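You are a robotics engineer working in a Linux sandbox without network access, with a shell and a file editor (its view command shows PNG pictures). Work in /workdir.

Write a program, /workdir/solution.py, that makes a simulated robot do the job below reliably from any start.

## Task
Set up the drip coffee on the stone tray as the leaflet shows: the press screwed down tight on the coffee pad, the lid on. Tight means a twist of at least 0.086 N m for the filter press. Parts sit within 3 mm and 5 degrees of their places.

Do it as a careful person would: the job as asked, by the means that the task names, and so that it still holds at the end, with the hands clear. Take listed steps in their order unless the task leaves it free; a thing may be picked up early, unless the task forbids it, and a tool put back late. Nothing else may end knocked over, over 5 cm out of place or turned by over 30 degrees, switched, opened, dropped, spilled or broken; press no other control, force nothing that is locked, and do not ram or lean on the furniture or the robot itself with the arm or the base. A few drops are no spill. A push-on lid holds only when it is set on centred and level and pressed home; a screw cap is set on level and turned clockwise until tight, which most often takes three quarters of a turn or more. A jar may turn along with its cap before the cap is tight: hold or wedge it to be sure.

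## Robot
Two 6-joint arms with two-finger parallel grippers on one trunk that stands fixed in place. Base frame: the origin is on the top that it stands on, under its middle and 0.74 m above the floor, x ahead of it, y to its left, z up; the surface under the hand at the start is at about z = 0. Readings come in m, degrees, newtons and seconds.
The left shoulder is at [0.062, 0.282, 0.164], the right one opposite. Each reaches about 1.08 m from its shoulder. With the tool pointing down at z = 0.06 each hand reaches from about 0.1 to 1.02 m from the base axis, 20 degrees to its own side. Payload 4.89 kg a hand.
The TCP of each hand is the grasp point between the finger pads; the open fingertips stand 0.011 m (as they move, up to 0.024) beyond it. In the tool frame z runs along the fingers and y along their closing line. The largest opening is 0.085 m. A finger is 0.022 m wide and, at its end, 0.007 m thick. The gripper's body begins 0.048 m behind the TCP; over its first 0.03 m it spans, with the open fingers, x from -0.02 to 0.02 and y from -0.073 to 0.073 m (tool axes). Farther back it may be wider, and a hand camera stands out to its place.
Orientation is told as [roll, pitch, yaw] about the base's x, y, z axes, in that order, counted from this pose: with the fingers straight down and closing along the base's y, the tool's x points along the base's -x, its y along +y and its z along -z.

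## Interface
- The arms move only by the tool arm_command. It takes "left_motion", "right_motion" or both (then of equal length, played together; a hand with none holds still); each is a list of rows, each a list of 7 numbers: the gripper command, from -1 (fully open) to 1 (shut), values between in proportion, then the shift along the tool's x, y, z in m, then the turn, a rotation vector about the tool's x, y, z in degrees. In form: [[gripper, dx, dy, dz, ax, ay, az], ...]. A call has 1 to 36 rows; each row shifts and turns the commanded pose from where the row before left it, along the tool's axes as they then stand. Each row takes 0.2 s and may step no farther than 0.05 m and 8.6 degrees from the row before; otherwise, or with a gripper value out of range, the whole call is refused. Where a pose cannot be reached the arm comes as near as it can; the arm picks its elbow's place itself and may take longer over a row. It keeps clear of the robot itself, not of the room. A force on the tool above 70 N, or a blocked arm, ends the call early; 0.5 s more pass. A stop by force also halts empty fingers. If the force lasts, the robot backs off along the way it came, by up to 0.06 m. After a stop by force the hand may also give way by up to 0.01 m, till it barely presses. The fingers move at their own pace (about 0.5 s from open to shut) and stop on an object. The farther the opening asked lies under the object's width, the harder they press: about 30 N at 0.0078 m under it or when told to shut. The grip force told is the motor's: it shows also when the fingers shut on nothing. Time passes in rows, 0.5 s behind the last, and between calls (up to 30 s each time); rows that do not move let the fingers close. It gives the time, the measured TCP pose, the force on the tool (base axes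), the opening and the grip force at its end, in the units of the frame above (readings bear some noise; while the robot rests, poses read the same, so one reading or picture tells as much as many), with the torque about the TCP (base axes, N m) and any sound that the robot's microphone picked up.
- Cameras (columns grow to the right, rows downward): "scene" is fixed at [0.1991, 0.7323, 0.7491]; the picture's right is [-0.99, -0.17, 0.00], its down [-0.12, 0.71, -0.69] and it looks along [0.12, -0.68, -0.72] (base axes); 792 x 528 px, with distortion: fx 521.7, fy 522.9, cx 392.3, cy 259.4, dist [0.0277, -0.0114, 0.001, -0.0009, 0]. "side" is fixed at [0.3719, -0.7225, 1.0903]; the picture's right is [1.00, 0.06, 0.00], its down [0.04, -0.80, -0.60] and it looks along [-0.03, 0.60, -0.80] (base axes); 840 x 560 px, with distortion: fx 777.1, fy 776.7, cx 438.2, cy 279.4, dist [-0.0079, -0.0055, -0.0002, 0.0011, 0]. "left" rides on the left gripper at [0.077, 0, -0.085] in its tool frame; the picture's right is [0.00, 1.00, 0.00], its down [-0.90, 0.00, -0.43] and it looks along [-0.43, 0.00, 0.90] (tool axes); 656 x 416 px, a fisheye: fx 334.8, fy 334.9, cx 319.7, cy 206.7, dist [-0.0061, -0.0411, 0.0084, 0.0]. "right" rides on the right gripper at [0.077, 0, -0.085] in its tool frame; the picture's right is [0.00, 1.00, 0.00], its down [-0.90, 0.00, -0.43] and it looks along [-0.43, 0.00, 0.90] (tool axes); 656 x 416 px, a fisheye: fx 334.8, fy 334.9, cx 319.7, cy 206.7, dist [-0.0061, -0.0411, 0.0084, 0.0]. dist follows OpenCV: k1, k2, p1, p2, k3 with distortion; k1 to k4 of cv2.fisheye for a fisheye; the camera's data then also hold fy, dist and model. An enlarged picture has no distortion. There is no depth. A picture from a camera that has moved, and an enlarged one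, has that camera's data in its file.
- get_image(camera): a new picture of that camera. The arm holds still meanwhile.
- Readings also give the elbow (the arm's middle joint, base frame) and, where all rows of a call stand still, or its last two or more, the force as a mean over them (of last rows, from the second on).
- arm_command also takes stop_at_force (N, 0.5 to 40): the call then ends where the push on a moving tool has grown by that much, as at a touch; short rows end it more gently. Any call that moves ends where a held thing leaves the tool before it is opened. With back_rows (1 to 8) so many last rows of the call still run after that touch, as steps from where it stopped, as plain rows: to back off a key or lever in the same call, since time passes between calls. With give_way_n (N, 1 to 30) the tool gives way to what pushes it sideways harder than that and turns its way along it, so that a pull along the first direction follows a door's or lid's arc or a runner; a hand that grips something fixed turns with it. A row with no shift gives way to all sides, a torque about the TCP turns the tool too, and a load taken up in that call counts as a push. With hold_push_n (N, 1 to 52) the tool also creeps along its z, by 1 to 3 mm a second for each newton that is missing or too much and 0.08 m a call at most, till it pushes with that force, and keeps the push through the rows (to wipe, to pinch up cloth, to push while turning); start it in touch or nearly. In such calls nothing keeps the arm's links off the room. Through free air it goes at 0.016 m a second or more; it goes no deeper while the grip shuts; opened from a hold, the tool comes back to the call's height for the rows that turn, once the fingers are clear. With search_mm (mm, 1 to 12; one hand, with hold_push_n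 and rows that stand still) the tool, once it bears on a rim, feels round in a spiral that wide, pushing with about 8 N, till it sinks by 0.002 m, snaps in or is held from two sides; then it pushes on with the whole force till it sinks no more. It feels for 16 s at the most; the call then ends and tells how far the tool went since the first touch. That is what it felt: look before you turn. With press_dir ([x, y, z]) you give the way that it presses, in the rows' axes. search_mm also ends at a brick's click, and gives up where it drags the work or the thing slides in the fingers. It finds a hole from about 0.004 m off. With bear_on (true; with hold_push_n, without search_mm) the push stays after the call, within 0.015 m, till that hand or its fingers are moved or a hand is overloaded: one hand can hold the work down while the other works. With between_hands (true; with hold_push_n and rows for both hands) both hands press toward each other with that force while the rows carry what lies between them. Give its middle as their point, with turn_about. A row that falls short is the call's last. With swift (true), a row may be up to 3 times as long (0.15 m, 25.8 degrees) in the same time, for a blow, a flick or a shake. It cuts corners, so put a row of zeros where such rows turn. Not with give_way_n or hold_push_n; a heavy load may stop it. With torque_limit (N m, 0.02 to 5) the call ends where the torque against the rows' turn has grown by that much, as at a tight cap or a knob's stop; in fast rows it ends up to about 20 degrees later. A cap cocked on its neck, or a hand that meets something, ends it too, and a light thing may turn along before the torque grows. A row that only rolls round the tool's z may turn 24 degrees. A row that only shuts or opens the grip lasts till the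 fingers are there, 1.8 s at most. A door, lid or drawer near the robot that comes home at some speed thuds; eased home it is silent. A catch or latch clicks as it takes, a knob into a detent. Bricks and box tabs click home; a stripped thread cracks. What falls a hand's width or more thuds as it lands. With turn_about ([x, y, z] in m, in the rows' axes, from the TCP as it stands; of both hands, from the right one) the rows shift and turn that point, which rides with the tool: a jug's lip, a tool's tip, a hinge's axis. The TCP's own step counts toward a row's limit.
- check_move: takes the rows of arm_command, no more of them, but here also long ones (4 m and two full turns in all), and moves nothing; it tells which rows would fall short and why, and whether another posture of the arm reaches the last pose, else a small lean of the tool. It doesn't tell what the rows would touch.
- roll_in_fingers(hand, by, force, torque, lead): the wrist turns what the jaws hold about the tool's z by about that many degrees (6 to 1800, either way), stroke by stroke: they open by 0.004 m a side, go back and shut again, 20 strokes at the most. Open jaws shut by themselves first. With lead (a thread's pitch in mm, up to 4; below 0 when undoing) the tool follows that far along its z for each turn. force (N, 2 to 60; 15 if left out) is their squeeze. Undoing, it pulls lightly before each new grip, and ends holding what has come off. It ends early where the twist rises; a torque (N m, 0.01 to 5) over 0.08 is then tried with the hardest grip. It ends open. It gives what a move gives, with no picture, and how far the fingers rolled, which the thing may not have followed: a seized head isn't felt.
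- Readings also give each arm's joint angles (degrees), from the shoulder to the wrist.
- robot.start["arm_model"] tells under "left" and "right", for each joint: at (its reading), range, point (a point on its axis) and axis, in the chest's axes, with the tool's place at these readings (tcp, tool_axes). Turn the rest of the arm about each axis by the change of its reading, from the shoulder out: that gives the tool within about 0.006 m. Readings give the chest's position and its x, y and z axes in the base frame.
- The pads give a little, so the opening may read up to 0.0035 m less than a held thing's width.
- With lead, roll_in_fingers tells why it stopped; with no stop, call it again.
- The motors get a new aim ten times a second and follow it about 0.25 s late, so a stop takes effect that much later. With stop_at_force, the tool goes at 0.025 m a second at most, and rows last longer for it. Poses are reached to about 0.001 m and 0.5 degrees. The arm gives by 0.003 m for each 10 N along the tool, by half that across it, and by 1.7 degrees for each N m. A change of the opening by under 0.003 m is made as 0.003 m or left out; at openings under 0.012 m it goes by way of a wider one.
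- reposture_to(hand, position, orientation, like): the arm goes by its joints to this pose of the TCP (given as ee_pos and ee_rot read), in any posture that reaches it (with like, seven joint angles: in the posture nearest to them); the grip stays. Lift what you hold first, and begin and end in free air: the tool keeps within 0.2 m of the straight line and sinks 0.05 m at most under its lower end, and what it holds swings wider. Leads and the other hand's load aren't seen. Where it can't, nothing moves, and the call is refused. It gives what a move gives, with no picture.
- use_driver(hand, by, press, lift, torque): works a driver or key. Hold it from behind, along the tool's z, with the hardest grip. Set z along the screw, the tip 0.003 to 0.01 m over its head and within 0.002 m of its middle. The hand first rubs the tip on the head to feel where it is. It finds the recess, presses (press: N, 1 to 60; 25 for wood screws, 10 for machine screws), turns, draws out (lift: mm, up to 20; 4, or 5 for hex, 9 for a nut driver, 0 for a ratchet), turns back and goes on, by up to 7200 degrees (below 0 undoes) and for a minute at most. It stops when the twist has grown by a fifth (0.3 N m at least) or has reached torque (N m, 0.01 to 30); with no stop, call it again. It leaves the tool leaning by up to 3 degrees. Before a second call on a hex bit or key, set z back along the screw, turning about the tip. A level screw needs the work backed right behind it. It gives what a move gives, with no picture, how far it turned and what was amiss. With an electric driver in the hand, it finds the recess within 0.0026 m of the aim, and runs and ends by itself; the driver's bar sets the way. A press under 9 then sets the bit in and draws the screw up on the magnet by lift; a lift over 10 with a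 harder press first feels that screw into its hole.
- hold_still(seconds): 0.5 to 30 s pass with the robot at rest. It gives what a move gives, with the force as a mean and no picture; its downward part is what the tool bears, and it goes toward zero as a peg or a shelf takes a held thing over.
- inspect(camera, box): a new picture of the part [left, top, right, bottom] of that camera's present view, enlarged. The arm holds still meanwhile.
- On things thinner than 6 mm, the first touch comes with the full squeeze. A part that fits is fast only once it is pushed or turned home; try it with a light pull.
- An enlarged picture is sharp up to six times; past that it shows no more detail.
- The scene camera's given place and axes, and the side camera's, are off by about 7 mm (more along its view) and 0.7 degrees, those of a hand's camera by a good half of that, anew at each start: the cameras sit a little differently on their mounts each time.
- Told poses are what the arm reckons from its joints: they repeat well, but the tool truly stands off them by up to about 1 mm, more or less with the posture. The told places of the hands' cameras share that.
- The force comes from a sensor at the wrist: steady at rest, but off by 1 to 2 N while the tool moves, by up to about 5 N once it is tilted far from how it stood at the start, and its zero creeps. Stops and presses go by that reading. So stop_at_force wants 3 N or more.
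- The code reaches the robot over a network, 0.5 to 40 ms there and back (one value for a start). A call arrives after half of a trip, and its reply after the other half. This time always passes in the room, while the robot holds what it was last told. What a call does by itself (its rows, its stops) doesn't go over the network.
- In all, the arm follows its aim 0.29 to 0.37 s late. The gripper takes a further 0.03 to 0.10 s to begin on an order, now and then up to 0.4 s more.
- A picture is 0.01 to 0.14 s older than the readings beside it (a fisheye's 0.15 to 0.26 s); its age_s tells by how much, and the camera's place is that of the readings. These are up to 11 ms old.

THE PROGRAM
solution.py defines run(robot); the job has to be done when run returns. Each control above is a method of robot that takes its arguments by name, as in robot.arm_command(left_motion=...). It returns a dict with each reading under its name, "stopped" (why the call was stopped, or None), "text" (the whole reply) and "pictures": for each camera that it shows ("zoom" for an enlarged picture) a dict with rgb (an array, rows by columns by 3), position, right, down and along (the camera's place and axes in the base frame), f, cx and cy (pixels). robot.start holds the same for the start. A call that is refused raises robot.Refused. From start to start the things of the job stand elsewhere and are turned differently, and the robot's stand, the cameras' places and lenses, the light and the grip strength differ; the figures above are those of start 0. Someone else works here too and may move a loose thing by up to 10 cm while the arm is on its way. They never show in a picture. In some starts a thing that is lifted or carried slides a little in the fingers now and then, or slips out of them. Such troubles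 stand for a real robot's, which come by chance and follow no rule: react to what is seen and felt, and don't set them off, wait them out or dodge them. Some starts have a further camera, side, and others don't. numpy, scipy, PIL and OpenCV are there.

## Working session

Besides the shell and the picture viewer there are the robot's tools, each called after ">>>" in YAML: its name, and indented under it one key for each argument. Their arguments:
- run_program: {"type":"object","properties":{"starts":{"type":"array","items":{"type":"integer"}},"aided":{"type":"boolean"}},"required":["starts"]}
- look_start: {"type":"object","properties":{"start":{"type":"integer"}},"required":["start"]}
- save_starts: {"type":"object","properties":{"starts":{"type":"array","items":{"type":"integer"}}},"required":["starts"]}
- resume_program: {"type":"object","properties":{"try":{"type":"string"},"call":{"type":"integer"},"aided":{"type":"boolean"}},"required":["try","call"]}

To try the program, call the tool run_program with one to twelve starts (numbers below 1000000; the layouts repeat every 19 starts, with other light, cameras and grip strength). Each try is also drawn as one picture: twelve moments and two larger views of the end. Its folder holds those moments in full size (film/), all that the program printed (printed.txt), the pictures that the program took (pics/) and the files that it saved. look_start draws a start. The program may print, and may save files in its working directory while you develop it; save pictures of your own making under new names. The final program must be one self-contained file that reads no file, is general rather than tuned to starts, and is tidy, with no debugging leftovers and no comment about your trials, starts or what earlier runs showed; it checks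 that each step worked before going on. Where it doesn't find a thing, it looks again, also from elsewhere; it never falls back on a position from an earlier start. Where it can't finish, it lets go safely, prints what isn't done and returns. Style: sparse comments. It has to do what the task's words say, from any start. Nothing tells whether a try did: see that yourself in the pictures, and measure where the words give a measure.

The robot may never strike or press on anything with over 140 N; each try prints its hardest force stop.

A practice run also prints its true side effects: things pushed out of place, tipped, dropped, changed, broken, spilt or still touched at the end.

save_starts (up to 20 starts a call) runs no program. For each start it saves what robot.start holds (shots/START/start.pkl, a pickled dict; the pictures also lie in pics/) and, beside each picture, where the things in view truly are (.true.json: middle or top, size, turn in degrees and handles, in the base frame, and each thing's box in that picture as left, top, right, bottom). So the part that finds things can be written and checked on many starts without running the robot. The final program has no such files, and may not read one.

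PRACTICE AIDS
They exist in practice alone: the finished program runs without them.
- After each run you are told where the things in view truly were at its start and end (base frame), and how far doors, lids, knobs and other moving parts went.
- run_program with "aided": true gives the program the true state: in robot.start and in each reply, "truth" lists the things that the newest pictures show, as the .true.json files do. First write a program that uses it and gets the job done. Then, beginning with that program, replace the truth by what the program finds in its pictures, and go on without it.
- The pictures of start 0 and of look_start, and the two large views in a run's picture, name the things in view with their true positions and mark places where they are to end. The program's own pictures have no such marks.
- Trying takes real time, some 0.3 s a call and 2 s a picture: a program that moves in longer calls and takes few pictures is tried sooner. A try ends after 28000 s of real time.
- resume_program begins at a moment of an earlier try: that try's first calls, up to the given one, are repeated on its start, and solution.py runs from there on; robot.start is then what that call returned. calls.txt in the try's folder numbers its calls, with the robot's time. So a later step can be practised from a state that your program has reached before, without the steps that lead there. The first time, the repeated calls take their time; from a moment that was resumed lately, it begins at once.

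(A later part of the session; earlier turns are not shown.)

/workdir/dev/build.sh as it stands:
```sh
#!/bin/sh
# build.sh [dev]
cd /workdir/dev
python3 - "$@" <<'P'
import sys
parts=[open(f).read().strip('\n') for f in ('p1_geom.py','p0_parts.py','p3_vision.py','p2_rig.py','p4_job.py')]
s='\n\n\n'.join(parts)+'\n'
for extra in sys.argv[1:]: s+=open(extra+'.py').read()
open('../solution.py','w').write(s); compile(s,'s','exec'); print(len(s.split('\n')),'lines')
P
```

```bash
cd /workdir; cat dev/p2_rig.py
```

```text
# ---------------------------------------------------------------- moving

class Trouble(Exception):
    """A step went wrong in a way that another attempt may mend."""


class Slipped(Trouble):
    pass


class Lost(Trouble):
    pass


def line(a, b):
    return lambda t: blend(a, b, t)


def swing(hand, a, b):
    """The way from a to b on which all joints turn evenly, or None."""
    start, end = joints_for(hand, a), joints_for(hand, b)
    if start is None or end is None:
        return None
    return lambda t: posture(hand, start + (end - start) * t)[0]


def strides(leg, stride, twist):
    probe = [leg(t) for t in np.linspace(0, 1, 13)]
    steps = np.array([step_between(a, b) for a, b in zip(probe, probe[1:])])
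    return 12 * max(np.linalg.norm(steps[:, :3], axis=1).max() / stride,
                    np.linalg.norm(steps[:, 3:], axis=1).max() / twist)


def spaced(leg, stride, twist, easing=1):
    """Poses along a leg, no more than stride and twist apart, with shorter steps at its ends."""
    length = strides(leg, stride, twist)
    for rows in count(1):
        index = np.arange(1, rows + 1)
        pace = np.minimum(1, np.minimum(index, index[::-1]) / easing)
        if pace.sum() >= length:
            return [leg(t) for t in np.cumsum(pace) / pace.sum()]


class Rig:
    """The robot's controls, in terms of tool poses."""

    def __init__(self, robot):
        self.robot = robot
        self.readings = robot.start
        self.offset = {hand: np.eye(4) for hand in SIDE}
        self.mount = {hand: np.eye(4) for hand in SIDE}
        self.lens = {hand: robot.start['pictures'][hand] for hand in SIDE}
        self.seat = {hand: inverse(self.pose(hand)) @ camera_frame(self.lens[hand]) for hand in SIDE}
        self.aim = {hand: self.pose(hand) for hand in SIDE}
        self.jaws = {hand: OPEN for hand in SIDE}

    def read(self, hand, what):
        return np.array(self.readings[f'{hand}_{what}'])

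    def pose(self, hand):
        rotation = Rotation.from_euler('xyz', self.read(hand, 'ee_rot'), degrees=True)
        return self.offset[hand] @ frame(rotation.as_matrix(), self.read(hand, 'ee_pos')) @ DOWN

    def opening(self, hand):
        return float(self.read(hand, 'gripper_width'))

    def rest(self, seconds=0.5):
        self.readings = self.robot.hold_still(seconds=seconds)

    def rows(self, hand, poses):
        grip = float(np.clip(1 - 2 * self.jaws[hand] / OPEN, -1, 1))
        poses = [self.aim[hand], *poses]
        return [[grip, *step_between(a, b).round(7).tolist()] for a, b in zip(poses, poses[1:])]

    def send(self, hand, poses, in_touch=False, **options):
        """Plays the poses; returns why the robot stopped early, or None."""
        for i in range(0, len(poses), 36):
            part = poses[i:i + 36]
            try:
                self.readings = self.robot.arm_command(**{f'{hand}_motion': self.rows(hand, part)}, **options)
            except self.robot.Refused as refusal:
                raise Trouble(f'the {hand} arm refused: {refusal}') from None
            stop, reached = self.readings['stopped'], self.pose(hand)
            if not stop and np.linalg.norm(reached[:3, 3] - part[-1][:3, 3]) > 0.008:
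                stop = 'it fell short'
            if stop:
                # A stop makes both arms' measured poses their commanded ones.
                self.aim = {each: self.pose(each) for each in SIDE}
                if 'left the tool' in stop:
                    raise Slipped(f'the part slipped out of the {hand} hand')
                return stop
            self.aim[hand] = part[-1] if in_touch else blend(part[-1], reached, 0.4)
        return None

    def travel(self, hand, legs, pace=1.0):
        for leg in legs:
            if strides(leg, 0.0003, 0.15) > 1:
                stop = self.send(hand, spaced(leg, 0.04 * pace, 7.2, easing=3))
                if stop:
                    raise Trouble(f'the {hand} arm stopped: {stop}')

    def go(self, hand, pose, pace=0.5):
        self.travel(hand, [line(self.aim[hand], pose)], pace)

    def feel(self, hand, pose, force=4, creep=0.0):
        """Moves straight to the pose, creeping over the last stretch, until it touches something; tells whether."""
        start = self.aim[hand]
        near = blend(pose, start, min(1, creep / (np.linalg.norm((pose - start)[:3, 3]) + 1e-9)))
        poses = spaced(line(start, near), 0.005, 3) + (spaced(line(near, pose), 1.2 * MM, 1) if creep else [])
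        return self.send(hand, poses, bool(creep), stop_at_force=force) is not None

    def roll(self, hand, angle, stride, **options):
        """Turns the tool about its own axis; returns how far it got and whether it was stopped."""
        start = self.aim[hand]
        angles = np.linspace(0, angle, 1 + int(np.ceil(abs(angle) / stride)))[1:]
        if self.send(hand, [start @ turn(z=each) for each in angles], True, **options):
            return wrap(yaw_of(inverse(start) @ self.aim[hand]) - angle / 2) + angle / 2, True
        return angle, False

    def grip(self, hand, opening):
        if abs(opening - self.jaws[hand]) > 0.001:
            self.jaws[hand] = opening
            self.send(hand, [self.aim[hand]], in_touch=True)
        return self.opening(hand)

    def allows(self, hand, legs):
        """Asks the robot whether the arm can follow the legs without meeting the robot itself."""
        poses = [pose for leg in legs for pose in spaced(leg, 0.12, 25)]
        try:
            reply = self.robot.check_move(**{f'{hand}_motion': self.rows(hand, poses[:36])})
        except self.robot.Refused:
            return False
        return 'fall short' not in reply['text']

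    def balls(self, hand):
        joints = np.delete(self.read(hand, 'joint angles'), 2)
        return np.r_[moved_balls(self.pose(hand), hand_balls(self.opening(hand))), posture(hand, joints)[1]]

    def picture(self, hand, points=None):
        """The hand camera's view: all of it, or enlarged round the given points."""
        self.rest()
        tool = self.pose(hand)
        if points is None:
            shot = self.robot.get_image(camera=hand)['pictures'][hand]
        else:
            lens = self.lens[hand]
            spots = to_pixels(lens, apply(inverse(tool @ self.mount[hand] @ self.seat[hand]), points))
            size = lens['rgb'].shape[1::-1]
            low = np.clip(spots.min(0), 0, np.subtract(size, 60))
            high = np.clip(spots.max(0), low + 60, size)
            shot = self.robot.inspect(camera=hand, box=[int(v) for v in (*low, *high)])['pictures']['zoom']
        seat = inverse(tool) @ self.offset[hand] @ camera_frame(shot)
        return View(shot, tool, self.mount[hand], seat)


# ---------------------------------------------------------------- keeping clear

CRUISE = 0.1  # on its way the hand and its load stay above all that stands on the table
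FENCE = 0.72


def block_distance(points, pose, length, width, height, radius=0.0):
    """Distance to an upright block with rounded corners."""
    x, y, z = apply(inverse(pose), points).T
    beside = np.hypot(np.maximum(np.abs(x) - length / 2, 0), np.maximum(np.abs(y) - width / 2, 0)) - radius
    return np.hypot(np.maximum(beside, 0), np.maximum(z - height, 0))


class Room:
    """Where things are, as last seen."""

    def __init__(self):
        self.leaflet = None
        self.places = {}

    def gap(self, balls, without=()):
        points = balls[:, :3]
        gaps = [np.maximum(FENCE - points[:, 1], points[:, 2] - 0.42)]
        if self.leaflet is None:
            gaps.append(np.maximum(0.42 + 0.7 * points[:, 2] - points[:, 0], points[:, 2] - LEAFLET_SIZE[2]))
        else:
            depth, _, height = LEAFLET_SIZE
            x, _, z = apply(inverse(self.leaflet), points).T
            block = block_distance(points, self.leaflet @ shift(x=depth / 2), *LEAFLET_SIZE)
            gaps.append(np.maximum(block, (z * depth - x * height) / np.hypot(depth, height)) - 0.005)
            gaps.append(self.leaflet[0, 3] + depth + 0.02 - points[:, 0])
        for part, pose in self.places.items():
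            if part not in without:
                gaps.append(block_distance(points, pose, 0, 0, part.height, part.radius))
                if part is TRAY:
                    gaps.append(block_distance(points, pose, *TRAY_SIZE))
                if part is CHAMBER:
                    gaps.append(block_distance(points, pose, 0.068, 0, 0.045, 0.007))
        return float((np.min(gaps, 0) - balls[:, 3]).min())

    def could_stand(self, spot):
        """Whether a part can be at this spot at all."""
        point = np.array([[*spot[:2, 3], 0.02, 0.01]])
        return spot[0, 3] > -0.15 and ball_gap(point, np.r_[BASES, MAST]) > 0 and self.gap(point, STACK) > 0


class Planner:
    """Finds and follows clear ways for the arms."""

    def __init__(self, rig, room):
        self.rig, self.room = rig, room
        self.load = {hand: None for hand in SIDE}
        self.parked = {hand: arm_balls(hand, posture(hand, PARKED)[0], OPEN) for hand in SIDE}

    def clearance(self, hand, pose, opening, load=None, without=(), floor=0.0, other_arm=None):
        """The least gap between the arm, with its load, and all else. A joint near its limit counts as one."""
        joints = joints_for(hand, pose)
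        if joints is None:
            return -1.0
        links, tool = posture(hand, joints)[1], hand_balls(opening)
        if load:
            tool = np.r_[tool, np.c_[apply(load[1], outline(load[0])), np.zeros(32)]]
        outer = np.r_[links[14:], moved_balls(pose, tool)]
        if (outer[:, 2] - outer[:, 3]).min() < floor:
            return -1.0
        if other_arm is None:
            other_arm = self.parked[OTHER[hand]]
        balls = np.r_[links[:14], outer]
        return min(self.room.gap(balls, without), ball_gap(balls, MAST), ball_gap(balls, other_arm) - 0.005,
                   ball_gap(outer, np.r_[BASES, links[:7]]) - 0.005,
                   0.003 * np.minimum(joints - JOINT_LOW, JOINT_HIGH - joints).min())

    def ways(self, hand, goal):
        """Candidate ways to the goal, the plainest first, each as legs with their least height."""
        start = self.rig.aim[hand]
        if strides(line(start, goal), 0.1, 40) < 1:
            yield [(line(start, goal), 0)]
        for via in [[], *([posture(hand, joints)[0]] for joints in DRAWN_IN)]:
            for height in (0, 0.15, 0.18, 0.21, 0.25, 0.3, 0.36, 0.44):
                stops = [raised(start, height), *via, raised(goal, height)]
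                swings = [(swing(hand, a, b), CRUISE) for a, b in zip(stops, stops[1:])]
                if all(leg for leg, _ in swings):
                    yield [(line(start, stops[0]), 0), *swings, (line(stops[-1], goal), 0)]

    def bring(self, hand, goal, *onward):
        """Takes the hand to the goal if there is a clear way and it can go on from there; tells whether."""
        rig, load = self.rig, self.load[hand]
        opening, other_arm = rig.opening(hand), rig.balls(OTHER[hand])

        def gap(pose, floor=0.0):
            return self.clearance(hand, pose, opening, load, (), floor, other_arm)

        ends = [(pose[:3, 3], gap(pose) - 0.002) for pose in (rig.aim[hand], goal)]
        if ends[1][1] < -0.002:
            return False
        ends[0] = (ends[0][0], max(ends[0][1], -0.03))

        def is_clear(pose, floor, margin):
            needed = min(margin, *(least + 0.1 * np.linalg.norm(pose[:3, 3] - end) for end, least in ends))
            return gap(pose, floor) >= needed

        clear_ways = (way for margin in (0.02, 0.008) for way in self.ways(hand, goal)
                      if all(is_clear(pose, floor, margin) for leg, floor in way for pose in spaced(leg, 0.025, 10)))
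        for way in islice(clear_ways, 3):
            legs = [leg for leg, _ in way]
            if rig.allows(hand, legs + [line(a, b) for a, b in zip((goal, *onward), onward)]):
                rig.travel(hand, legs, 0.6 if load else 1.0)
                return True
        return False

    def draw_back(self, hand):
        goal = posture(hand, PARKED)[0]
        return strides(line(self.rig.aim[hand], goal), 0.02, 5) < 1 or self.bring(hand, goal)

    def park(self, hand):
        """Takes the arm out of the way; if it is boxed in, the other one goes first."""
        if not self.draw_back(hand) and not (self.draw_back(OTHER[hand]) and self.draw_back(hand)):
            raise Trouble(f'the {hand} arm has no clear way back')

    def effort(self, hand, pose):
        """A cost for going to this pose, which also counts an awkward posture."""
        joints, now = joints_for(hand, pose), joints_for(hand, self.rig.aim[hand])
        change = 0 if now is None else np.linalg.norm(joints - now)
        awkward = [45 - joints[2], joints[2] - 150, abs(joints[4] - 90) - 60, (abs(joints[5]) - 140) / 2]
        return change / 100 + np.maximum(awkward, 0).sum() / 10

    def work_at(self, hand, *poses):
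        """Like bring, with the other arm out of the way first."""
        self.park(OTHER[hand])
        return self.bring(hand, *poses)
```

```bash
cd /workdir; head -c 28000 dev/p4_job.py
```

```text
# ---------------------------------------------------------------- the job

VANTAGES = [(0.3, 0.32, -90), (0.38, 0.36, 0), (0.38, 0.06, 0), (0.3, 0.06, -90)]
RING_VIEWS = [(-110, 0, 0.215), (-60, 28, 0.25), (-30, 0, 0.3), (40, 0, 0.215), (60, 28, 0.25), (110, 0, 0.215),
              (0, 25, 0.3), (150, 0, 0.25), (0, -15, 0.3), (-150, 0, 0.25), (75, 0, 0.3), (-75, 0, 0.3)]
TIGHT, FIRM = 0.12, 0.2  # N m: the least twist that is accepted, and the one aimed at
SCREWED_DOWN = 25.5 * MM  # the press's foot above the chamber's, at most


def base_of(part):
    """The part that this one is centred on."""
    return STACK[min(STACK.index(part) - 1, STACK.index(CHAMBER))]


def grasp_on(part, side=1, lean=0):
    """The tool's pose in the part's frame, before any turn about the part's axis."""
    reach, height = part.pinch
    tips = shift(0, side * reach, height) @ DOWN @ turn(x=side * part.roll) @ turn(y=lean)
    return tips @ shift(z=-fingertip(part.jaws[2]))


def yaws_for(part):
    return (0, 180) if len(part.dark) else range(0, 360, 15)


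def straight_on(hand, point):
    """The tool's yaw above this point with the last joint in the middle of its range."""
    x, y = (point[:2] - SHOULDER[:2] * [1, SIDE[hand]])
    return np.degrees(np.arctan2(y, x) + SIDE[hand] * np.arcsin(min(1, ASIDE / np.hypot(x, y))))


class Job:
    def __init__(self, robot):
        self.rig, self.room = Rig(robot), Room()
        self.planner = Planner(self.rig, self.room)
        self.places = self.room.places
        self.stacked = [TRAY]
        self.hand = 'left'
        self.view = None
        self.tight = False
        self.failures = 0
        self.dice = np.random.default_rng(0)

    # -------- looking

    def overlook(self, hand, vantages, height=0.45):
        views = []
        for x, y, yaw in vantages:
            if self.planner.work_at(hand, looking_at((x, y, 0), yaw, CAMERA_SLANT, height)):
                self.hand = hand
                views.append(self.rig.picture(hand))
        return views

    def survey(self, attempt):
        """Views of the whole table, from a little elsewhere with each attempt."""
        dx, dy, turned = [(0, 0, 0), (-0.09, 0.07, 25), (0.04, -0.08, -30)][attempt % 3]
        views = []
        for hand in (self.hand, OTHER[self.hand]):
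            side = SIDE[hand]
            views += self.overlook(hand, [(x + dx, 0.05 + side * (y + dy), side * (yaw + turned))
                                          for x, y, yaw in VANTAGES])
        return views

    def spot_parts(self, views, parts):
        """Notes where the views show those parts; returns the ones found."""
        def is_free(spot):
            return self.room.could_stand(spot) and all(
                apart(spot, at) > other.radius + 0.015 for other, at in self.places.items() if other not in parts)

        found = find_parts(views, parts, is_free) if views else {}
        for part, pose in found.items():
            turned = squared_up(views, pose) if part is TRAY else None
            self.places[part] = pose if turned is None else turned
        return found

    def get_bearings(self):
        for hand in SIDE:
            self.rig.go(hand, raised(self.rig.aim[hand], 0.38), 1)
        views = []
        for attempt in range(3):
            views += self.survey(attempt)
            self.room.leaflet = find_leaflet(views) if views else None
            if self.room.leaflet is not None and TRAY in self.spot_parts(views, STACK):
                break
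        else:
            raise Trouble('the tray or the leaflet was not found')
        first = self.hand
        self.calibrate(first)
        ring_at = self.places[TRAY]
        self.calibrate(OTHER[first])
        if apart(ring_at, self.places[TRAY]) < 0.003:
            self.rig.offset[self.hand] = shift(*(ring_at - self.places[TRAY])[:3, 3])
            self.rig.aim[self.hand] = self.rig.pose(self.hand)
            self.places[TRAY] = ring_at
        self.spot_parts(views, STACK[1:])

    def calibrate(self, hand):
        """Finds how the hand's camera really sits by looking at the tray's ring from all round."""
        for _ in range(4):
            tray, sightings = self.places[TRAY], []
            centre = apply(tray, [0, 0, TRAY.height])
            for yaw, pitch, distance in RING_VIEWS:
                pose = looking_at(centre, straight_on(hand, centre) + yaw, pitch, distance, 22)
                if len(sightings) < 6 and self.planner.work_at(hand, pose):
                    self.hand = hand
                    view = self.rig.picture(hand, apply(tray, outline(TRAY, 0.02)))
                    seen, share = locate(view, TRAY, tray, 0.025, 0.012, 2)
                    if share < 0.7:
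                        self.search(TRAY)
                        break
                    sightings.append((view, seen))
            if len(sightings) >= 4:
                mount, centre, miss = mount_from(sightings)
                if miss < 1.5 * MM:
                    self.rig.mount[hand][:] = mount
                    self.places[TRAY] = upright(*centre, 0, yaw_of(tray))
                    return
        raise Trouble(f'the {hand} camera could not be checked against the tray')

    def search(self, part):
        """Looks for a part that is not where it was: first round that place, then all over the table."""
        loose = [other for other in STACK if other not in self.stacked or other is part]
        if part in self.places:
            x, y = self.places[part][:2, 3]
            ahead = straight_on(self.hand, self.places[part][:3, 3])
            near = [(x + 0.05, y, ahead), (x - 0.04, y + 0.06, ahead + 70), (x - 0.04, y - 0.06, ahead - 70)]
            views = self.overlook(self.hand, near, 0.4)
            nearby = [other for other in loose if apart(self.places.get(other, shift(x, y)), shift(x, y)) < 0.2]
            if part in self.spot_parts(views, nearby):
                return
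        for attempt in range(1, 4):
            if part in self.spot_parts(self.survey(attempt), loose):
                return
        raise Lost(f'the {part.name} was not found')

    def look(self, hand, part, guess, span=0.012, lift=0.002, tilt=2):
        """The part's pose from a close picture, or None if it isn't seen near the guess."""
        self.view = self.rig.picture(hand, apply(guess, outline(part, span + 0.003)))
        return self.measure(part, guess, span, lift, tilt)

    def measure(self, part, guess, span=0.012, lift=0.004, tilt=4):
        pose, share = locate(self.view, part, guess, span, lift, tilt)
        if share < (0.25 if part is BOWL else 0.38):
            return None
        shows_yaw = part is CHAMBER or part is PRESS and self.rig.opening(self.hand) > 0.012
        turned = turned_to_match(self.view, part, pose) if shows_yaw else None
        return pose if turned is None else turned

    def look_down(self, hand, part, slant=25):
        """Goes above a part of the stack and measures it anew."""
        top = apply(self.places[part], [0, 0, part.height])
        top[2] = max(top[2], self.stack_top())
        yaw = yaw_of(self.rig.aim[hand] @ DOWN) if self.rig.aim[hand][2, 3] < 0.45 else straight_on(hand, top)
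        for turned in (0, 45, -45, 90, -90, 135, -135):
            if self.planner.bring(hand, looking_at(top, yaw + turned, 0, 0.17, slant)):
                pose = self.look(hand, part, self.places[part], 0.012, 0.004, 4)
                if pose is not None:
                    self.places[part] = levelled(part, pose)
                    return self.places[part]
        return None

    def stack_top(self):
        return max(part.seat + part.height for part in self.stacked)

    def check_tray(self):
        """Measures from above how the tray is turned."""
        x, y = self.places[TRAY][:2, 3]
        for hand, turned in product((self.hand, OTHER[self.hand]), (0, 60, -60)):
            views = self.overlook(hand, [(x, y, straight_on(hand, np.array([x, y])) + turned)], 0.5)
            pose = squared_up(views, self.places[TRAY])
            if pose is not None:
                self.places[TRAY] = pose
                return
        raise Trouble("the tray's edges were not seen")

    # -------- picking and placing

    def whim(self):
        """A little chance among the costs, so that a step that has failed is tried another way."""
        return self.dice.uniform(0, 1.5 * self.failures)

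    def target(self, part):
        """Where the part belongs: on the one below it, drawn a little toward the tray's axis."""
        base, tray = self.places[base_of(part)], self.places[TRAY]
        nudge = (tray - base)[:2, 3] / 2 if base_of(part) is not CHAMBER else np.zeros(2)
        nudge *= min(1, 0.6 * MM / (np.linalg.norm(nudge) + 1e-9))
        return upright(*(base[:2, 3] + nudge), base[2, 3] + part.seat - base_of(part).seat, yaw_of(tray))

    def over(self, part, target, held):
        """The tool's poses for setting a part down: aside for a look, above the target, and down."""
        down = target @ inverse(held)
        above = shift(z=max(self.stack_top() - target[2, 3], 0) + 0.012) @ down
        aside = shift(*(0.7 * (target[:3, 3] - apply(down, CAMERA_AT))[:2]), 0.008) @ above
        if part is PAD:
            tips = apply(down, [[x, 0, fingertip(part.jaws[2])] for x in (0.011, -0.011)])
            down = shift(z=max(0, self.stack_top() + 2 * MM - tips[:, 2].min())) @ down
        return raised(aside, above[2, 3]), raised(above, down[2, 3] + 0.015), down

    def placings(self, hand, part, held, target):
        """The turns about the target's axis with which the hand can set the part down, best first."""
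        options = []
        for yaw in yaws_for(part) if part is CHAMBER else range(0, 360, 20):
            aside, above, down = self.over(part, target @ turn(z=yaw), held)
            gap = min(self.planner.clearance(hand, down, part.jaws[3], without=[part, *self.stacked[1:]]),
                      *(self.planner.clearance(hand, pose, part.jaws[2], (part, held), [part, *self.stacked])
                        for pose in (aside, above)))
            if gap > 0:
                options.append((self.planner.effort(hand, down) - 300 * min(gap, 0.02), yaw))
        return [yaw for _, yaw in sorted(options)]

    def grasps(self, part):
        """The ways to take the part, best first, as hand, pose above it and pose on it."""
        options, place = [], self.places[part]
        for leans in ((0,), (12, -12), (25, -25)):
            for hand, side, lean in product(SIDE, (1, -1) if part.pinch[0] else (1,), leans):
                grasp = grasp_on(part, side, lean)
                cost = abs(lean) / 4 + (hand != self.hand)
                cost += 0 if self.placings(hand, part, inverse(grasp), self.target(part)) else 30
                for yaw in yaws_for(part):
                    on = place @ turn(z=yaw) @ grasp
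                    above = raised(shift(z=part.height - part.pinch[1] + 0.04) @ on, CRUISE + 0.03)
                    without = [part, *self.stacked[1:]] if apart(place, self.places[TRAY]) < 0.015 else [part]
                    gap = min(self.planner.clearance(hand, pose, part.jaws[0], without=without)
                              for pose in (on, blend(on, above, 0.4), above))
                    if gap > 0:
                        options.append((cost + self.planner.effort(hand, above) - 400 * min(gap, 0.015) + self.whim(),
                                        hand, above, on))
            options.sort(key=lambda option: option[0])
            if len(options) > 3 and options[3][0] < 0:
                break
        return [option[1:] for option in options]

    def approach(self, part):
        """Brings a hand above the part and makes sure that the part is there."""
        looked_from = None
        for _ in range(6):
            if part not in self.places:
                self.search(part)
            for hand, above, on in self.grasps(part)[:40]:
                if self.planner.work_at(hand, above, on):
                    break
            else:
                raise Trouble(f'no hand can get at the {part.name}')
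            self.hand = hand
            self.rig.grip(hand, part.jaws[0])
            if looked_from is not None and strides(line(looked_from, above), 0.015, 20) < 1:
                return hand, above, on
            pose = self.look(hand, part, self.places[part], 0.016)
            if pose is None:
                self.search(part)
            else:
                self.places[part] = levelled(part, pose)
            looked_from = None if pose is None else above
        raise Trouble(f'the {part.name} was not seen from close by')

    def take_hold(self, part):
        rig = self.rig
        hand, above, on = self.approach(part)
        grasp = inverse(self.places[part]) @ on
        if rig.feel(hand, on) and rig.pose(hand)[2, 3] > on[2, 3] + 1.5 * MM:
            raise Trouble(f'the fingers met something on their way to the {part.name}')
        pose = self.look(hand, part, self.places[part], 0.006)
        if pose is None or apart(levelled(part, pose), self.places[part]) > 0.005:
            raise Trouble(f'the {part.name} is not between the fingers')
        self.places[part] = shift(*(levelled(part, pose) - self.places[part])[:2, 3]) @ self.places[part]
        rig.go(hand, self.places[part] @ grasp, 0.1)
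        if abs(rig.grip(hand, part.jaws[1]) - part.jaws[2]) > min(0.004, 0.8 * part.jaws[2]):
            raise Trouble(f'the fingers did not close on the {part.name}')
        return hand

    def let_go(self, hand, part):
        self.rig.grip(hand, part.jaws[3])
        self.rig.go(hand, shift(z=part.height - part.pinch[1] + 0.03) @ self.rig.aim[hand], 0.25)

    def pick_up(self, part):
        rig, hand = self.rig, self.take_hold(part)
        self.planner.load[hand] = part, inverse(rig.pose(hand)) @ self.places[part]
        lift = max(CRUISE, self.places[part][2, 3] + 0.05) - self.places[part][2, 3] + 0.005
        if rig.feel(hand, shift(z=0.02) @ rig.aim[hand], 10):
            raise Trouble(f'the {part.name} did not come free')
        rig.go(hand, shift(z=lift - 0.02) @ rig.aim[hand], 0.3)
        self.check_load(hand)
        del self.places[part]
        return hand

    def check_load(self, hand):
        """Measures how the part sits in the fingers."""
        part, held = self.planner.load[hand]
        pose = self.look(hand, part, self.rig.pose(hand) @ held, 0.012, 0.006, 6)
        if pose is None:
            raise Slipped(f'the {part.name} is no longer seen in the {hand} hand')
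        self.planner.load[hand] = part, inverse(self.rig.pose(hand)) @ pose
        return self.planner.load[hand][1]

    def set_down(self, hand, target=None):
        """Puts the load on the stack, or else on the given target."""
        rig, planner = self.rig, self.planner
        part, held = planner.load[hand]
        on_stack = target is None
        target = self.target(part) if on_stack else target
        for yaw in self.placings(hand, part, held, target):
            if planner.work_at(hand, *self.over(part, target @ turn(z=yaw), held)):
                break
        else:
            return False
        if on_stack:
            base = base_of(part)
            pose = self.look(hand, base, self.places[base])
            if pose is None:
                raise Trouble(f'the {base.name} is not where it was')
            self.places[base] = levelled(base, pose)
            if base in (BOWL, GLASS, PLATE) and self.fault(base) > 0.9:
                self.stacked.remove(base)
                raise Trouble(f'the {base.name} has shifted')
            target = self.target(part)
        target = target @ turn(z=yaw)
        for _ in range(4):
            above = self.over(part, target, held)[1]
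            rig.go(hand, above, 0.3)
            held = self.check_load(hand)
            _, better, down = self.over(part, target, held)
            if strides(line(above, better), 0.003, 3) > 1:
                continue
            rig.go(hand, better, 0.1)
            rig.feel(hand, shift(z=MM if part is PLATE else -1.5 * MM) @ down, 3, 0.013)
            if rig.pose(hand)[2, 3] < down[2, 3] + (7 if part is PRESS else 2.5) * MM:
                break
        else:
            raise Trouble(f'the {part.name} does not go down into its place')
        self.places[part], planner.load[hand] = target, None
        self.let_go(hand, part)
        return True

    def put_aside(self, hand):
        """Sets the load on a free spot of the table that both hands can reach."""
        spots = product(np.arange(0.22, 0.5, 0.03), np.arange(-0.3, 0.31, 0.03))
        room = {spot: self.room.gap(np.array([[*spot, 0.01, 0]])) for spot in spots}
        for spot in sorted(room, key=lambda spot: abs(spot[1]) / 10 - min(room[spot], 0.11))[:8]:
            if self.set_down(hand, upright(*spot)):
                return
        raise Trouble('there is no free spot on the table')

    def fault(self, part):
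        """How far the part is from its place, as a share of what the task allows."""
        pose, target = self.places[part], self.target(part)
        faults = [apart(pose, target) / 0.003, abs(pose[2, 3] - target[2, 3]) / 0.003, tilt_of(pose) / 5]
        if part is CHAMBER:
            faults.append(abs(wrap(yaw_of(pose) - yaw_of(target), 180)) / 5)
        return max(faults)

    def recover(self):
        """Empties the hands without dropping anything, and lifts them."""
        for hand in SIDE:
            if self.planner.load[hand] is None and self.rig.aim[hand][2, 2] < -0.5:
                self.rig.grip(hand, min(OPEN, self.rig.opening(hand) + 0.012))
            self.rig.feel(hand, raised(self.rig.aim[hand], 0.25), 15)
            if self.planner.load[hand]:
                self.put_aside(hand)

    def add(self, part):
        if part is CHAMBER:
            self.check_tray()
        if part is LID:
            self.straighten()
        hand = self.pick_up(part)
        if not self.set_down(hand):
            return self.put_aside(hand)
        self.stacked.append(part)
        pose = self.look_down(hand, part, 5 if part in (PAD, PRESS) else 25)
        allowed = 2 if part in (PAD, PRESS) else 0.65 if self.failures < 3 and part is not LID else 0.9
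        if pose is None or self.fault(part) > allowed:
            self.stacked.remove(part)
            raise Trouble(f'the {part.name} did not come to rest in its place')

    def build(self):
        """Takes the steps in the leaflet's order, repeating those that fail."""
        tries = Counter()
        while LID not in self.stacked:
            part = STACK[len(self.stacked)]
            step = 'screwing' if part is LID and not self.tight else part.name
            self.failures = tries[step]
            tries[step] += 1
            if self.failures > 7:
                raise Trouble(f'the {step} failed too often')
            try:
                if step == 'screwing':
                    self.screw_press()
                else:
                    self.add(part)
            except Lost:
                raise
            except Trouble as trouble:
                print(trouble)
                if isinstance(trouble, Slipped):
                    self.note_fall()
                self.recover()

    def note_fall(self):
        for hand, load in self.planner.load.items():
            if load:
                self.places[load[0]] = upright(*(self.rig.pose(hand) @ load[1])[:2, 3])
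                self.planner.load[hand] = None

    # -------- screwing

    def holds(self):
        """Ways to hold the chamber from the side, best first, with the turning hand's lowest yaw."""
        options, yaws = [], np.arange(-180, 180, 15)
        inside = [PLATE, CHAMBER, PAD, PRESS]
        for holder in SIDE:
            turner = OTHER[holder]
            tools = [upright(*self.places[PRESS][:3, 3], yaw) @ grasp_on(PRESS) for yaw in yaws]
            alone = [self.planner.clearance(turner, tool, 0.034, without=inside) for tool in tools]
            sweep = [arm_balls(turner, tool, 0.034)[8:] if gap > 0 else None for tool, gap in zip(tools, alone)]
            for end, aside, dip, camera in product((0, 180), range(-32, 33, 8), (0, 8, 16), (1, -1)):
                hold = (self.places[CHAMBER] @ shift(z=0.04) @ turn(z=end + aside) @ DOWN
                        @ turn(y=camera * (90 - dip)) @ shift(z=-0.007))
                gap = min(self.planner.clearance(holder, hold @ shift(z=-back), OPEN, without=inside)
                          for back in (0, 0.06))
                if gap > 0:
                    balls = arm_balls(holder, hold, 0.06)
                    gaps = [-1 if arm is None else min(free, ball_gap(balls, arm), ball_gap(balls[-20:], arm) / 3)
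                            for arm, free in zip(sweep, alone)]
                    windows = [np.roll(gaps, -i)[:13].min() for i in range(len(yaws))]
                    if max(windows) > 0:
                        cost = abs(aside) / 20 + self.planner.effort(holder, hold) / 2 + self.whim()
                        cost -= 400 * min(gap, 0.02) + 400 * min(max(windows), 0.02)
                        options.append((cost, holder, hold, yaws[np.argmax(windows)]))
        return [option[1:] for option in sorted(options, key=lambda option: option[0])]

    def screw_press(self):
        """One hand holds the chamber, which would otherwise turn along, and the other turns the press."""
        rig = self.rig
        self.look_inside()
        for holder, hold, low in self.holds():
            if self.planner.work_at(holder, hold @ shift(z=-0.06), hold):
                break
        else:
            raise Trouble('no hand can hold the chamber')
        self.hand = OTHER[holder]
        rig.grip(holder, OPEN)
        try:
            if rig.feel(holder, hold):
                raise Trouble('the fingers met something on their way to the chamber')
            if abs(rig.grip(holder, CHAMBER.jaws[1]) - CHAMBER.jaws[2]) > 0.004:
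                raise Trouble('the fingers did not close on the chamber')
            if self.look_down(self.hand, PRESS, 5) is None:
                raise Trouble('the press was not seen in the chamber')
            self.turn_press(self.hand, low)
        finally:
            rig.grip(holder, OPEN)
            self.planner.draw_back(self.hand)
            rig.feel(holder, hold @ shift(z=-0.06), 10)
        self.planner.park(holder)
        self.look_inside()
        if (self.places[PRESS] - self.places[CHAMBER])[2, 3] > SCREWED_DOWN:
            raise Trouble('the press did not go down on the pad')
        self.tight = True

    def look_inside(self):
        """Measures the chamber and the press in it."""
        chamber = self.look_down(self.hand, CHAMBER, 5)
        press = None if chamber is None else self.measure(PRESS, upright(*chamber[:2, 3], PRESS.seat - MM))
        if press is None:
            raise Trouble('the press was not seen in the chamber')
        self.places[PRESS] = levelled(PRESS, press)

    def straighten(self):
        """Slides and turns the chamber into line if the screwing has moved it."""
        tray = self.places[TRAY]
        axis = upright(*(tray + self.places[GLASS])[:2, 3] / 2)
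        for _ in range(3):
            chamber = self.places[CHAMBER]
            if apart(chamber, axis) < 1.3 * MM and abs(wrap(yaw_of(tray) - yaw_of(chamber), 180)) < 2.2:
                return
            hand = self.take_hold(CHAMBER)
            chamber = self.places[CHAMBER]
            mend = axis @ turn(z=wrap(yaw_of(tray) - yaw_of(chamber), 180)) @ shift(*-chamber[:2, 3])
            self.rig.send(hand, spaced(line(self.rig.aim[hand], mend @ self.rig.aim[hand]), MM, 2), True)
            self.let_go(hand, CHAMBER)
            self.look_inside()

    def turn_press(self, hand, low):
        """Turns the press by half turns, with the tool's yaw between low + 180 and low, until it is tight."""
        rig, press = self.rig, self.places[PRESS]
        left = (yaw_of(press) - low) % 180
        on = upright(*press[:3, 3], low + left) @ grasp_on(PRESS)
        if not self.planner.bring(hand, shift(z=0.045) @ on, on):
            raise Trouble('no hand can get at the press')
        try:
            rig.grip(hand, 0.034)
            rig.feel(hand, on)
            for _ in range(14):
                zero = rig.read(hand, 'torque')[2]
                if abs(rig.grip(hand, 0) - PRESS.jaws[2]) > 0.003:
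                    raise Trouble("the fingers did not close on the press's wing")
                rig.send(hand, [rig.aim[hand] @ shift(z=MM)], True)
                while left > 1:
                    turned, snug = rig.roll(hand, left, 12, torque_limit=TIGHT)
                    left -= turned
                    for needed in (FIRM, FIRM, FIRM, TIGHT) * snug:
                        left -= rig.roll(hand, 4, 2)[0]
                        rig.rest()
                        if rig.read(hand, 'torque')[2] - zero > needed:
                            return
                rig.grip(hand, 0.034)
                rig.send(hand, [rig.aim[hand] @ shift(z=-MM)], True)
                left -= rig.roll(hand, -180, 23)[0]
            raise Trouble('the press turns without getting tight')
        finally:
            rig.grip(hand, 0.034)
            rig.go(hand, shift(z=0.06) @ rig.aim[hand], 0.25)

    def withdraw(self):
        for hand in SIDE:
            with suppress(Trouble):
                self.planner.park(hand)


def run(robot):
    job = Job(robot)
    try:
        job.get_bearings()
        job.build()
        print('the drip coffee is set up')
    except Trouble as trouble:
        print(f'{trouble}; not done:', ', '.join(part.name for part in STACK if part not in job.stacked))
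    job.withdraw()
```

```bash
cd /workdir; tail -c +28001 dev/p4_job.py
```

```text
(no output)
```

```bash
cd /workdir; cat dev/debug.py; cat dev/lg.sh; cat dev/tip.py dev/tipshots.py; dev/build.sh debug
```

```text
# ================= dev only =================
import sys, pickle as _pk, time as _time, traceback as _tb, warnings as _w
np.set_printoptions(precision=4,suppress=True,linewidth=200)
_NAMES=dict(zip(STACK,['stone tray','warming bowl','coffee glass','filter plate','filter chamber','coffee pad','filter press','filter lid']))
_S=dict(truth={},t=0,n=0,log=None,rec=[],pic=0,states={})
def _log(*a):
    print(f"[{_S['n']:3d} {_S['t']:6.1f}]",*a,file=_S['log'],flush=True)
def _p(P): return 'None' if P is None else '(%.1f %.1f %.1f y%.1f t%.1f)'%(*(P[:3,3]*1000),yaw_of(P),tilt_of(P))
def _true(part):
    t=_S['truth'].get(_NAMES[part])
    return '' if not t else 'true(%.0f %.0f %.0f y%.0f t%s)'%(t['centre'][0]*1000,t['centre'][1]*1000,t['foot_top_z'][0]*1000,t['yaw'],t.get('tilt'))
class _Robot:
    def __init__(s,r): s._r=r; s.start=r.start; s.Refused=r.Refused
    def __getattr__(s,n):
        f=getattr(s._r,n)
        def g(**k):
            _S['n']+=1; o=f(**k); _S['t']=o.get('time_s',_S['t'])
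            for t in o.get('truth') or []:
                old=_S['truth'].get(t['name']); _S['truth'][t['name']]=t; job=_S.get('job')
                if old and job and not any(l and _NAMES[l[0]]==t['name'] for l in job.planner.load.values()) and (np.abs(np.subtract(old['centre'],t['centre'])).max()>0.0015 or abs((old.get('tilt') or 0)-(t.get('tilt') or 0))>1):
                    _log('   MOVED',n,t['name'],[round(1000*x) for x in old['centre']],'->',[round(1000*x) for x in t['centre']],'t',t.get('tilt'),'y',t.get('yaw'))
            if n in('get_image','inspect'): _S['pic']=_S['n']
            if o.get('stopped'): _log('   STOP',o['stopped'].split(';')[0].replace('stopped in ','').replace('the force on the tool changed by as much as was asked','touch')[:90],[(len(k[h+'_motion']),o[h+'_ee_pos'][2],o[h+'_wrist_force']) for h in SIDE if h+'_motion' in k])
            if n=='check_move' and 'fall short' in o['text']: _log('   check:',o['text'][:200].replace('\n',' '))
            for w in('click','crack','thud','snap'):
                if w in o.get('text',''): _log('   SOUND',[l for l in o['text'].split('\n') if w in l])
            if n=='hold_still' and sys._getframe(2).f_code.co_name=='turn_press': _log('   rest',[(o[h+'_torque'][2],o[h+'_wrist_force']) for h in SIDE])
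            return o
        return g
def _dump(v): return dict(pic=v.pic,tool=v.tool,mount=v.mount.copy(),seat=v.seat,lens={k:x for k,x in v.lens.items() if k!='rgb'})
_pic=Rig.picture
def _picture(s,h,pts=None):
    v=_pic(s,h,pts); v.pic=_S['pic']; _S['view']=v; return v
Rig.picture=_picture
_meas=Job.measure
def _measd(s,part,guess,*a,**k):
    _S['shares']=[]; t0=_time.process_time(); r=_meas(s,part,guess,*a,**k); hand=s.hand
    who=sys._getframe(1).f_code.co_name; who=sys._getframe(2).f_code.co_name if who=='look' else who
    _S['rec'].append(dict(kind=who,part=part.name,view=_dump(_S['view']),guess=guess,pose=r,truth=dict(_S['truth']),opening=s.rig.opening(hand),args=a))
    _log(f"look {who}",hand[0],part.name,_p(r),_S['shares'],_true(part)); return r
Job.measure=_measd
def _state(s):
    r=s.rig
    _S['states'][_S['n']]=dict(offset={h:m.copy() for h,m in r.offset.items()},mount={h:m.copy() for h,m in r.mount.items()},seat=r.seat,jaws=dict(r.jaws),lens={h:{k:(x[...,:0] if k=='rgb' else x) for k,x in l.items()} for h,l in r.lens.items()},
        places={p.name:m.copy() for p,m in s.places.items()},stacked=[p.name for p in s.stacked],hand=s.hand,leaflet=s.room.leaflet,tight=s.tight)
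    _pk.dump(_S['states'],open('states.pkl','wb')); _pk.dump(_S['rec'],open('rec.pkl','wb'))
def _mark(name):
    f=getattr(Job,name)
    def g(s,*a): _S['job']=s; _state(s); _log('====',name,a[0].name if a else ''); return f(s,*a)
    setattr(Job,name,g)
_mark('add'); _mark('screw_press')
_loc=locate
def locate(*a,**k):
    r=_loc(*a,**k); _S.setdefault('shares',[]).append(round(float(r[1]),2)); return r
_mf=mount_from
def mount_from(s):
    r=_mf(s); _log('mount',step_between(np.eye(4),r[0]),r[1],'miss %.2f'%(r[2]*1000),len(s),_true(TRAY)); return r
_sp=Job.spot_parts
def _spot(s,views,parts):
    r=_sp(s,views,parts); _S['rec'].append(dict(kind='survey',views=[_dump(v) for v in views],parts=[p.name for p in parts],truth=dict(_S['truth']),leaflet=s.room.leaflet))
    _log('spot',len(views),'views; leaflet',_p(s.room.leaflet))
    for p in parts: _log('    ',p.name,_p(s.places[p]) if p in r else None,_true(p))
    return r
Job.spot_parts=_spot
def _trace(cls,name,fmt=lambda s,a,r:''):
    f=getattr(cls,name)
    def g(s,*a,**k):
        t0=_time.process_time()
        try: r=f(s,*a,**k)
        except Trouble as e: _log(name,'TROUBLE',e); raise
        m=fmt(s,a,r)
        dt=_time.process_time()-t0
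        if m is not None: _log(name,m,'cpu%.1f'%dt if dt>3 else '')
        return r
    setattr(cls,name,g)
_trace(Job,'fault',lambda s,a,r:f'{a[0].name} {r:.2f} target {_p(s.target(a[0]))}')
_trace(Job,'grasps',lambda s,a,r:f'{a[0].name} {len(r)} '+(f'{r[0][0]} {_p(r[0][2]@DOWN)}' if r else ''))
_trace(Job,'holds',lambda s,a,r:f'{len(r)} '+(f'{r[0][0]} z={r[0][1][:3,2]} x={r[0][1][:3,0]} low {r[0][2]}' if r else ''))
_trace(Job,'check_tray',lambda s,a,r:_p(s.places[TRAY])+_true(TRAY))
for _n in('search','recover','put_aside','screw_press','turn_press'): _trace(Job,_n)
for _n in('pick_up','set_down','straighten'): _trace(Job,_n,lambda s,a,r:None)
_trace(Planner,'bring',lambda s,a,r:None if r else f'no way {a[0]} {_p(a[1]@DOWN)}')
_trace(Rig,'grip',lambda s,a,r:f'{a[0][0]} {a[1]:.4f} -> {r:.4f} F{s.read(a[0],"grip_force")} f{s.read(a[0],"wrist_force")}' if a[1]<r-0.002 else None)
_run=run
def run(robot):
    _S['log']=open('log.txt','w')
    for t in robot.start.get('truth') or []: _S['truth'][t['name']]=t
    try: _run(_Robot(robot))
    except Exception: _log(_tb.format_exc()); print(_tb.format_exc()[-900:])
    _log('end cpu',_time.process_time()); _pk.dump(_S['rec'],open('rec.pkl','wb'))
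#!/bin/sh
# lg.sh run [pattern-to-keep]
for d in /workdir/runs/$1*; do echo "## $(basename $d)"; grep -E "${2:-.}" $d/log.txt | sed 's/np.float64//g' | cut -c1-${W:-150}; done

def _tip(job,part,lean,rng,z=0.085):
    rig,pl=job.rig,job.planner
    hand=job.pick_up(part)
    for _ in range(3000):
        x,y,yaw=rng.uniform(.15,.48),rng.uniform(-.35,.45),rng.uniform(-180,180)
        if job.room.gap(np.array([[x,y,.01,0]]))<0.075: continue
        tool=shift(x,y,z)@turn(z=yaw)@DOWN@turn(y=lean)
        if pl.clearance(hand,tool,OPEN,pl.load[hand])>0.006 and pl.work_at(hand,tool): break
    else: raise Trouble('no tip spot')
    pl.load[hand]=None; rig.grip(hand,OPEN); rig.rest(1); rig.go(hand,shift(z=.1)@rig.aim[hand]); rig.rest(3)
    job.places[part]=upright(x,y)

def _build(job):
    rng=np.random.default_rng(int(job.places[TRAY][0,3]*1e6)); _S['job']=job
    for part,lean in ((GLASS,75),(CHAMBER,80),(PRESS,100),(LID,105)):
        try: _tip(job,part,lean,rng,0.095 if lean>90 else 0.075)
        except Trouble as e: print(part.name,e); continue
        job.rig.picture(job.hand); t=_S['truth'][_NAMES[part]]; job.places[part]=upright(*t['centre'][:2])
    views=job.survey(0)
    _S['rec'].append(dict(kind='survey',views=[_dump(v) for v in views],truth=dict(_S['truth']),leaflet=job.room.leaflet,places={p.name:m for p,m in job.places.items()}))
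    for part in (GLASS,CHAMBER,PRESS,LID):
        t=_S['truth'][_NAMES[part]]; c=np.array(t['centre']); print(t); vs=[]; job.places[part]=upright(*c[:2])
        for yaw in range(0,360,60):
            for hand in (job.hand,OTHER[job.hand]):
                if job.planner.work_at(hand,looking_at(c,yaw,-12,0.25)):
                    job.hand=hand; vs.append(job.rig.picture(hand,c+np.array(list(product((-.05,.05),(-.05,.05),(-.02,.03)))))); break
        _S['rec'].append(dict(kind='close',part=part.name,views=[_dump(v) for v in vs],truth=dict(_S['truth'])))
    _state(job)
Job.build=_build
1497 lines
```

>>> run_program:
  starts: [29,30,32,34,25,21]
  aided: true

```text
start 29: the program ran to its end; ended at 370 s after 275 calls; force stops 0; side effects: none; picture: runs/019_start29/film.png
truly, at the start (base frame, m): stone tray middle [0.253, 0.189, 0.01], turned -166.0 degrees; warming bowl middle [0.366, 0.357, 0.025], turned -178.0 degrees; coffee glass middle [0.429, 0.184, 0.043], turned 52.0 degrees; filter plate middle [0.357, 0.496, 0.009], turned -65.0 degrees; filter chamber middle [0.309, -0.096, 0.029], turned -33.0 degrees; coffee pad middle [0.186, 0.364, 0.007], turned -59.0 degrees; filter lid middle [0.221, 0.009, 0.019], turned 91.0 degrees; filter press middle [0.454, 0.072, 0.023], turned -179.0 degrees; leaflet middle [0.641, 0.235, 0.133], turned -91.0 degrees
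truly, at the end (base frame, m): stone tray middle [0.253, 0.189, 0.01], turned -166.0 degrees; warming bowl middle [0.253, 0.189, 0.039], turned 159.0 degrees; coffee glass middle [0.363, 0.084, 0.029], turned 114.0 degrees; filter plate middle [0.357, 0.496, 0.009], turned -65.0 degrees; filter chamber middle [0.309, -0.096, 0.029], turned -33.0 degrees; coffee pad middle [0.186, 0.364, 0.007], turned -59.0 degrees; filter lid middle [0.221, 0.009, 0.019], turned 91.0 degrees; filter press middle [0.454, 0.072, 0.023], turned -179.0 degrees
the part slipped out of the left hand
the glass was not found; not done: glass, plate, chamber, pad, press, lid

start 30: the program ran to its end; ended at 765 s after 550 calls; force stops 0; side effects: none; picture: runs/019_start30/film.png
truly, at the start (base frame, m): stone tray middle [0.352, 0.162, 0.01], turned 89.0 degrees; warming bowl middle [0.347, 0.373, 0.025], turned 138.0 degrees; coffee glass middle [0.334, -0.151, 0.043], turned -169.0 degrees; filter plate middle [0.348, 0.529, 0.009], turned -169.0 degrees; filter chamber middle [0.281, -0.011, 0.029], turned -79.0 degrees; coffee pad middle [0.181, 0.153, 0.007], turned -126.0 degrees; filter lid middle [0.164, -0.153, 0.019], turned 58.0 degrees; filter press middle [0.115, 0.065, 0.023], turned 137.0 degrees; leaflet middle [0.612, 0.198, 0.133], turned -83.0 degrees
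truly, at the end (base frame, m): stone tray middle [0.352, 0.162, 0.01], turned 89.0 degrees; warming bowl middle [0.353, 0.163, 0.039], turned 129.0 degrees; coffee glass middle [0.353, 0.162, 0.068], turned -139.0 degrees; filter plate middle [0.352, 0.163, 0.112], turned 94.0 degrees; filter chamber middle [0.351, 0.163, 0.134], turned -91.0 degrees; coffee pad middle [0.351, 0.163, 0.122], turned -117.0 degrees; filter lid middle [0.352, 0.163, 0.175], turned 84.0 degrees; filter press middle [0.351, 0.163, 0.152], turned 169.0 degrees
the plate is not between the fingers
the chamber did not come to rest in its place
the part slipped out of the left hand
the drip coffee is set up

start 32: the program ran to its end; ended at 677 s after 459 calls; force stops 0; side effects: none; picture: runs/019_start32/film.png
truly, at the start (base frame, m): stone tray middle [0.359, 0.167, 0.01], turned 3.0 degrees; warming bowl middle [0.468, 0.486, 0.025], turned -62.0 degrees; coffee glass middle [0.488, 0.018, 0.043], turned 122.0 degrees; filter plate middle [0.29, 0.351, 0.009], turned -21.0 degrees; filter chamber middle [0.411, -0.156, 0.029], turned 85.0 degrees; coffee pad middle [0.113, 0.242, 0.007], turned 52.0 degrees; filter lid middle [0.38, -0.035, 0.019], turned 137.0 degrees; filter press middle [0.195, 0.155, 0.023], turned -34.0 degrees; leaflet middle [0.652, 0.107, 0.133], turned -90.0 degrees
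truly, at the end (base frame, m): stone tray middle [0.359, 0.167, 0.01], turned 3.0 degrees; warming bowl middle [0.36, 0.166, 0.039], turned -120.0 degrees; coffee glass middle [0.359, 0.167, 0.068], turned 125.0 degrees; filter plate middle [0.36, 0.167, 0.112], turned -61.0 degrees; filter chamber middle [0.359, 0.168, 0.134], turned 3.0 degrees; coffee pad middle [0.36, 0.167, 0.122], turned 33.0 degrees; filter lid middle [0.36, 0.168, 0.175], turned 161.0 degrees; filter press middle [0.359, 0.168, 0.152], turned -38.0 degrees
the right arm stopped: it fell short
the drip coffee is set up

start 34: the program ran to its end; ended at 613 s after 419 calls; force stops 0; side effects: none; picture: runs/019_start34/film.png
truly, at the start (base frame, m): stone tray middle [0.365, 0.006, 0.01], turned -173.0 degrees; warming bowl middle [0.356, 0.24, 0.025], turned -82.0 degrees; coffee glass middle [0.324, -0.198, 0.043], turned 42.0 degrees; filter plate middle [0.138, 0.248, 0.009], turned -25.0 degrees; filter chamber middle [0.163, -0.134, 0.029], turned 99.0 degrees; coffee pad middle [0.267, 0.133, 0.007], turned -1.0 degrees; filter lid middle [0.485, -0.242, 0.019], turned -96.0 degrees; filter press middle [0.139, 0.008, 0.023], turned 164.0 degrees; leaflet middle [0.634, 0.04, 0.133], turned -87.0 degrees
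truly, at the end (base frame, m): stone tray middle [0.365, 0.006, 0.01], turned -173.0 degrees; warming bowl middle [0.366, 0.006, 0.039], turned -94.0 degrees; coffee glass middle [0.366, 0.005, 0.068], turned 49.0 degrees; filter plate middle [0.367, 0.006, 0.112], turned -55.0 degrees; filter chamber middle [0.366, 0.006, 0.134], turned -172.0 degrees; coffee pad middle [0.364, 0.006, 0.122], turned -17.0 degrees; filter lid middle [0.367, 0.006, 0.175], turned -88.0 degrees; filter press middle [0.366, 0.006, 0.152], turned 144.0 degrees
the drip coffee is set up

start 25: the program ran to its end; ended at 643 s after 445 calls; force stops 0; side effects: none; picture: runs/019_start25/film.png
truly, at the start (base frame, m): stone tray middle [0.391, 0.293, 0.01], turned -152.0 degrees; warming bowl middle [0.116, 0.201, 0.025], turned 47.0 degrees; coffee glass middle [0.448, -0.025, 0.043], turned -70.0 degrees; filter plate middle [0.425, 0.487, 0.009], turned -61.0 degrees; filter chamber middle [0.315, -0.239, 0.029], turned -94.0 degrees; coffee pad middle [0.221, 0.389, 0.007], turned 177.0 degrees; filter lid middle [0.335, 0.084, 0.019], turned -167.0 degrees; filter press middle [0.232, 0.127, 0.023], turned -5.0 degrees; leaflet middle [0.649, 0.105, 0.133], turned -89.0 degrees
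truly, at the end (base frame, m): stone tray middle [0.391, 0.293, 0.01], turned -152.0 degrees; warming bowl middle [0.391, 0.293, 0.039], turned 76.0 degrees; coffee glass middle [0.391, 0.292, 0.068], turned -43.0 degrees; filter plate middle [0.391, 0.292, 0.112], turned -95.0 degrees; filter chamber middle [0.391, 0.292, 0.134], turned 28.0 degrees; coffee pad middle [0.39, 0.293, 0.122], turned 167.0 degrees; filter lid middle [0.391, 0.292, 0.175], turned -139.0 degrees; filter press middle [0.391, 0.292, 0.152], turned -12.0 degrees
the lid is not between the fingers
the drip coffee is set up

start 21: the program ran to its end; ended at 666 s after 448 calls; force stops 0; side effects: none; picture: runs/019_start21/film.png
truly, at the start (base frame, m): stone tray middle [0.247, 0.211, 0.01], turned 104.0 degrees; warming bowl middle [0.423, 0.323, 0.025], turned -97.0 degrees; coffee glass middle [0.273, -0.034, 0.043], turned -45.0 degrees; filter plate middle [0.234, 0.415, 0.009], turned 167.0 degrees; filter chamber middle [0.4, -0.206, 0.029], turned 104.0 degrees; coffee pad middle [0.453, 0.197, 0.007], turned -114.0 degrees; filter lid middle [0.444, 0.102, 0.019], turned 157.0 degrees; filter press middle [0.367, -0.112, 0.023], turned -172.0 degrees; leaflet middle [0.624, 0.13, 0.133], turned -90.0 degrees
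truly, at the end (base frame, m): stone tray middle [0.247, 0.211, 0.01], turned 104.0 degrees; warming bowl middle [0.247, 0.211, 0.039], turned 109.0 degrees; coffee glass middle [0.247, 0.212, 0.068], turned -20.0 degrees; filter plate middle [0.248, 0.212, 0.112], turned 170.0 degrees; filter chamber middle [0.248, 0.212, 0.134], turned 104.0 degrees; coffee pad middle [0.249, 0.211, 0.122], turned -93.0 degrees; filter lid middle [0.248, 0.211, 0.175], turned 162.0 degrees; filter press middle [0.248, 0.212, 0.152], turned -138.0 degrees
the left arm stopped: it fell short
the drip coffee is set up
```

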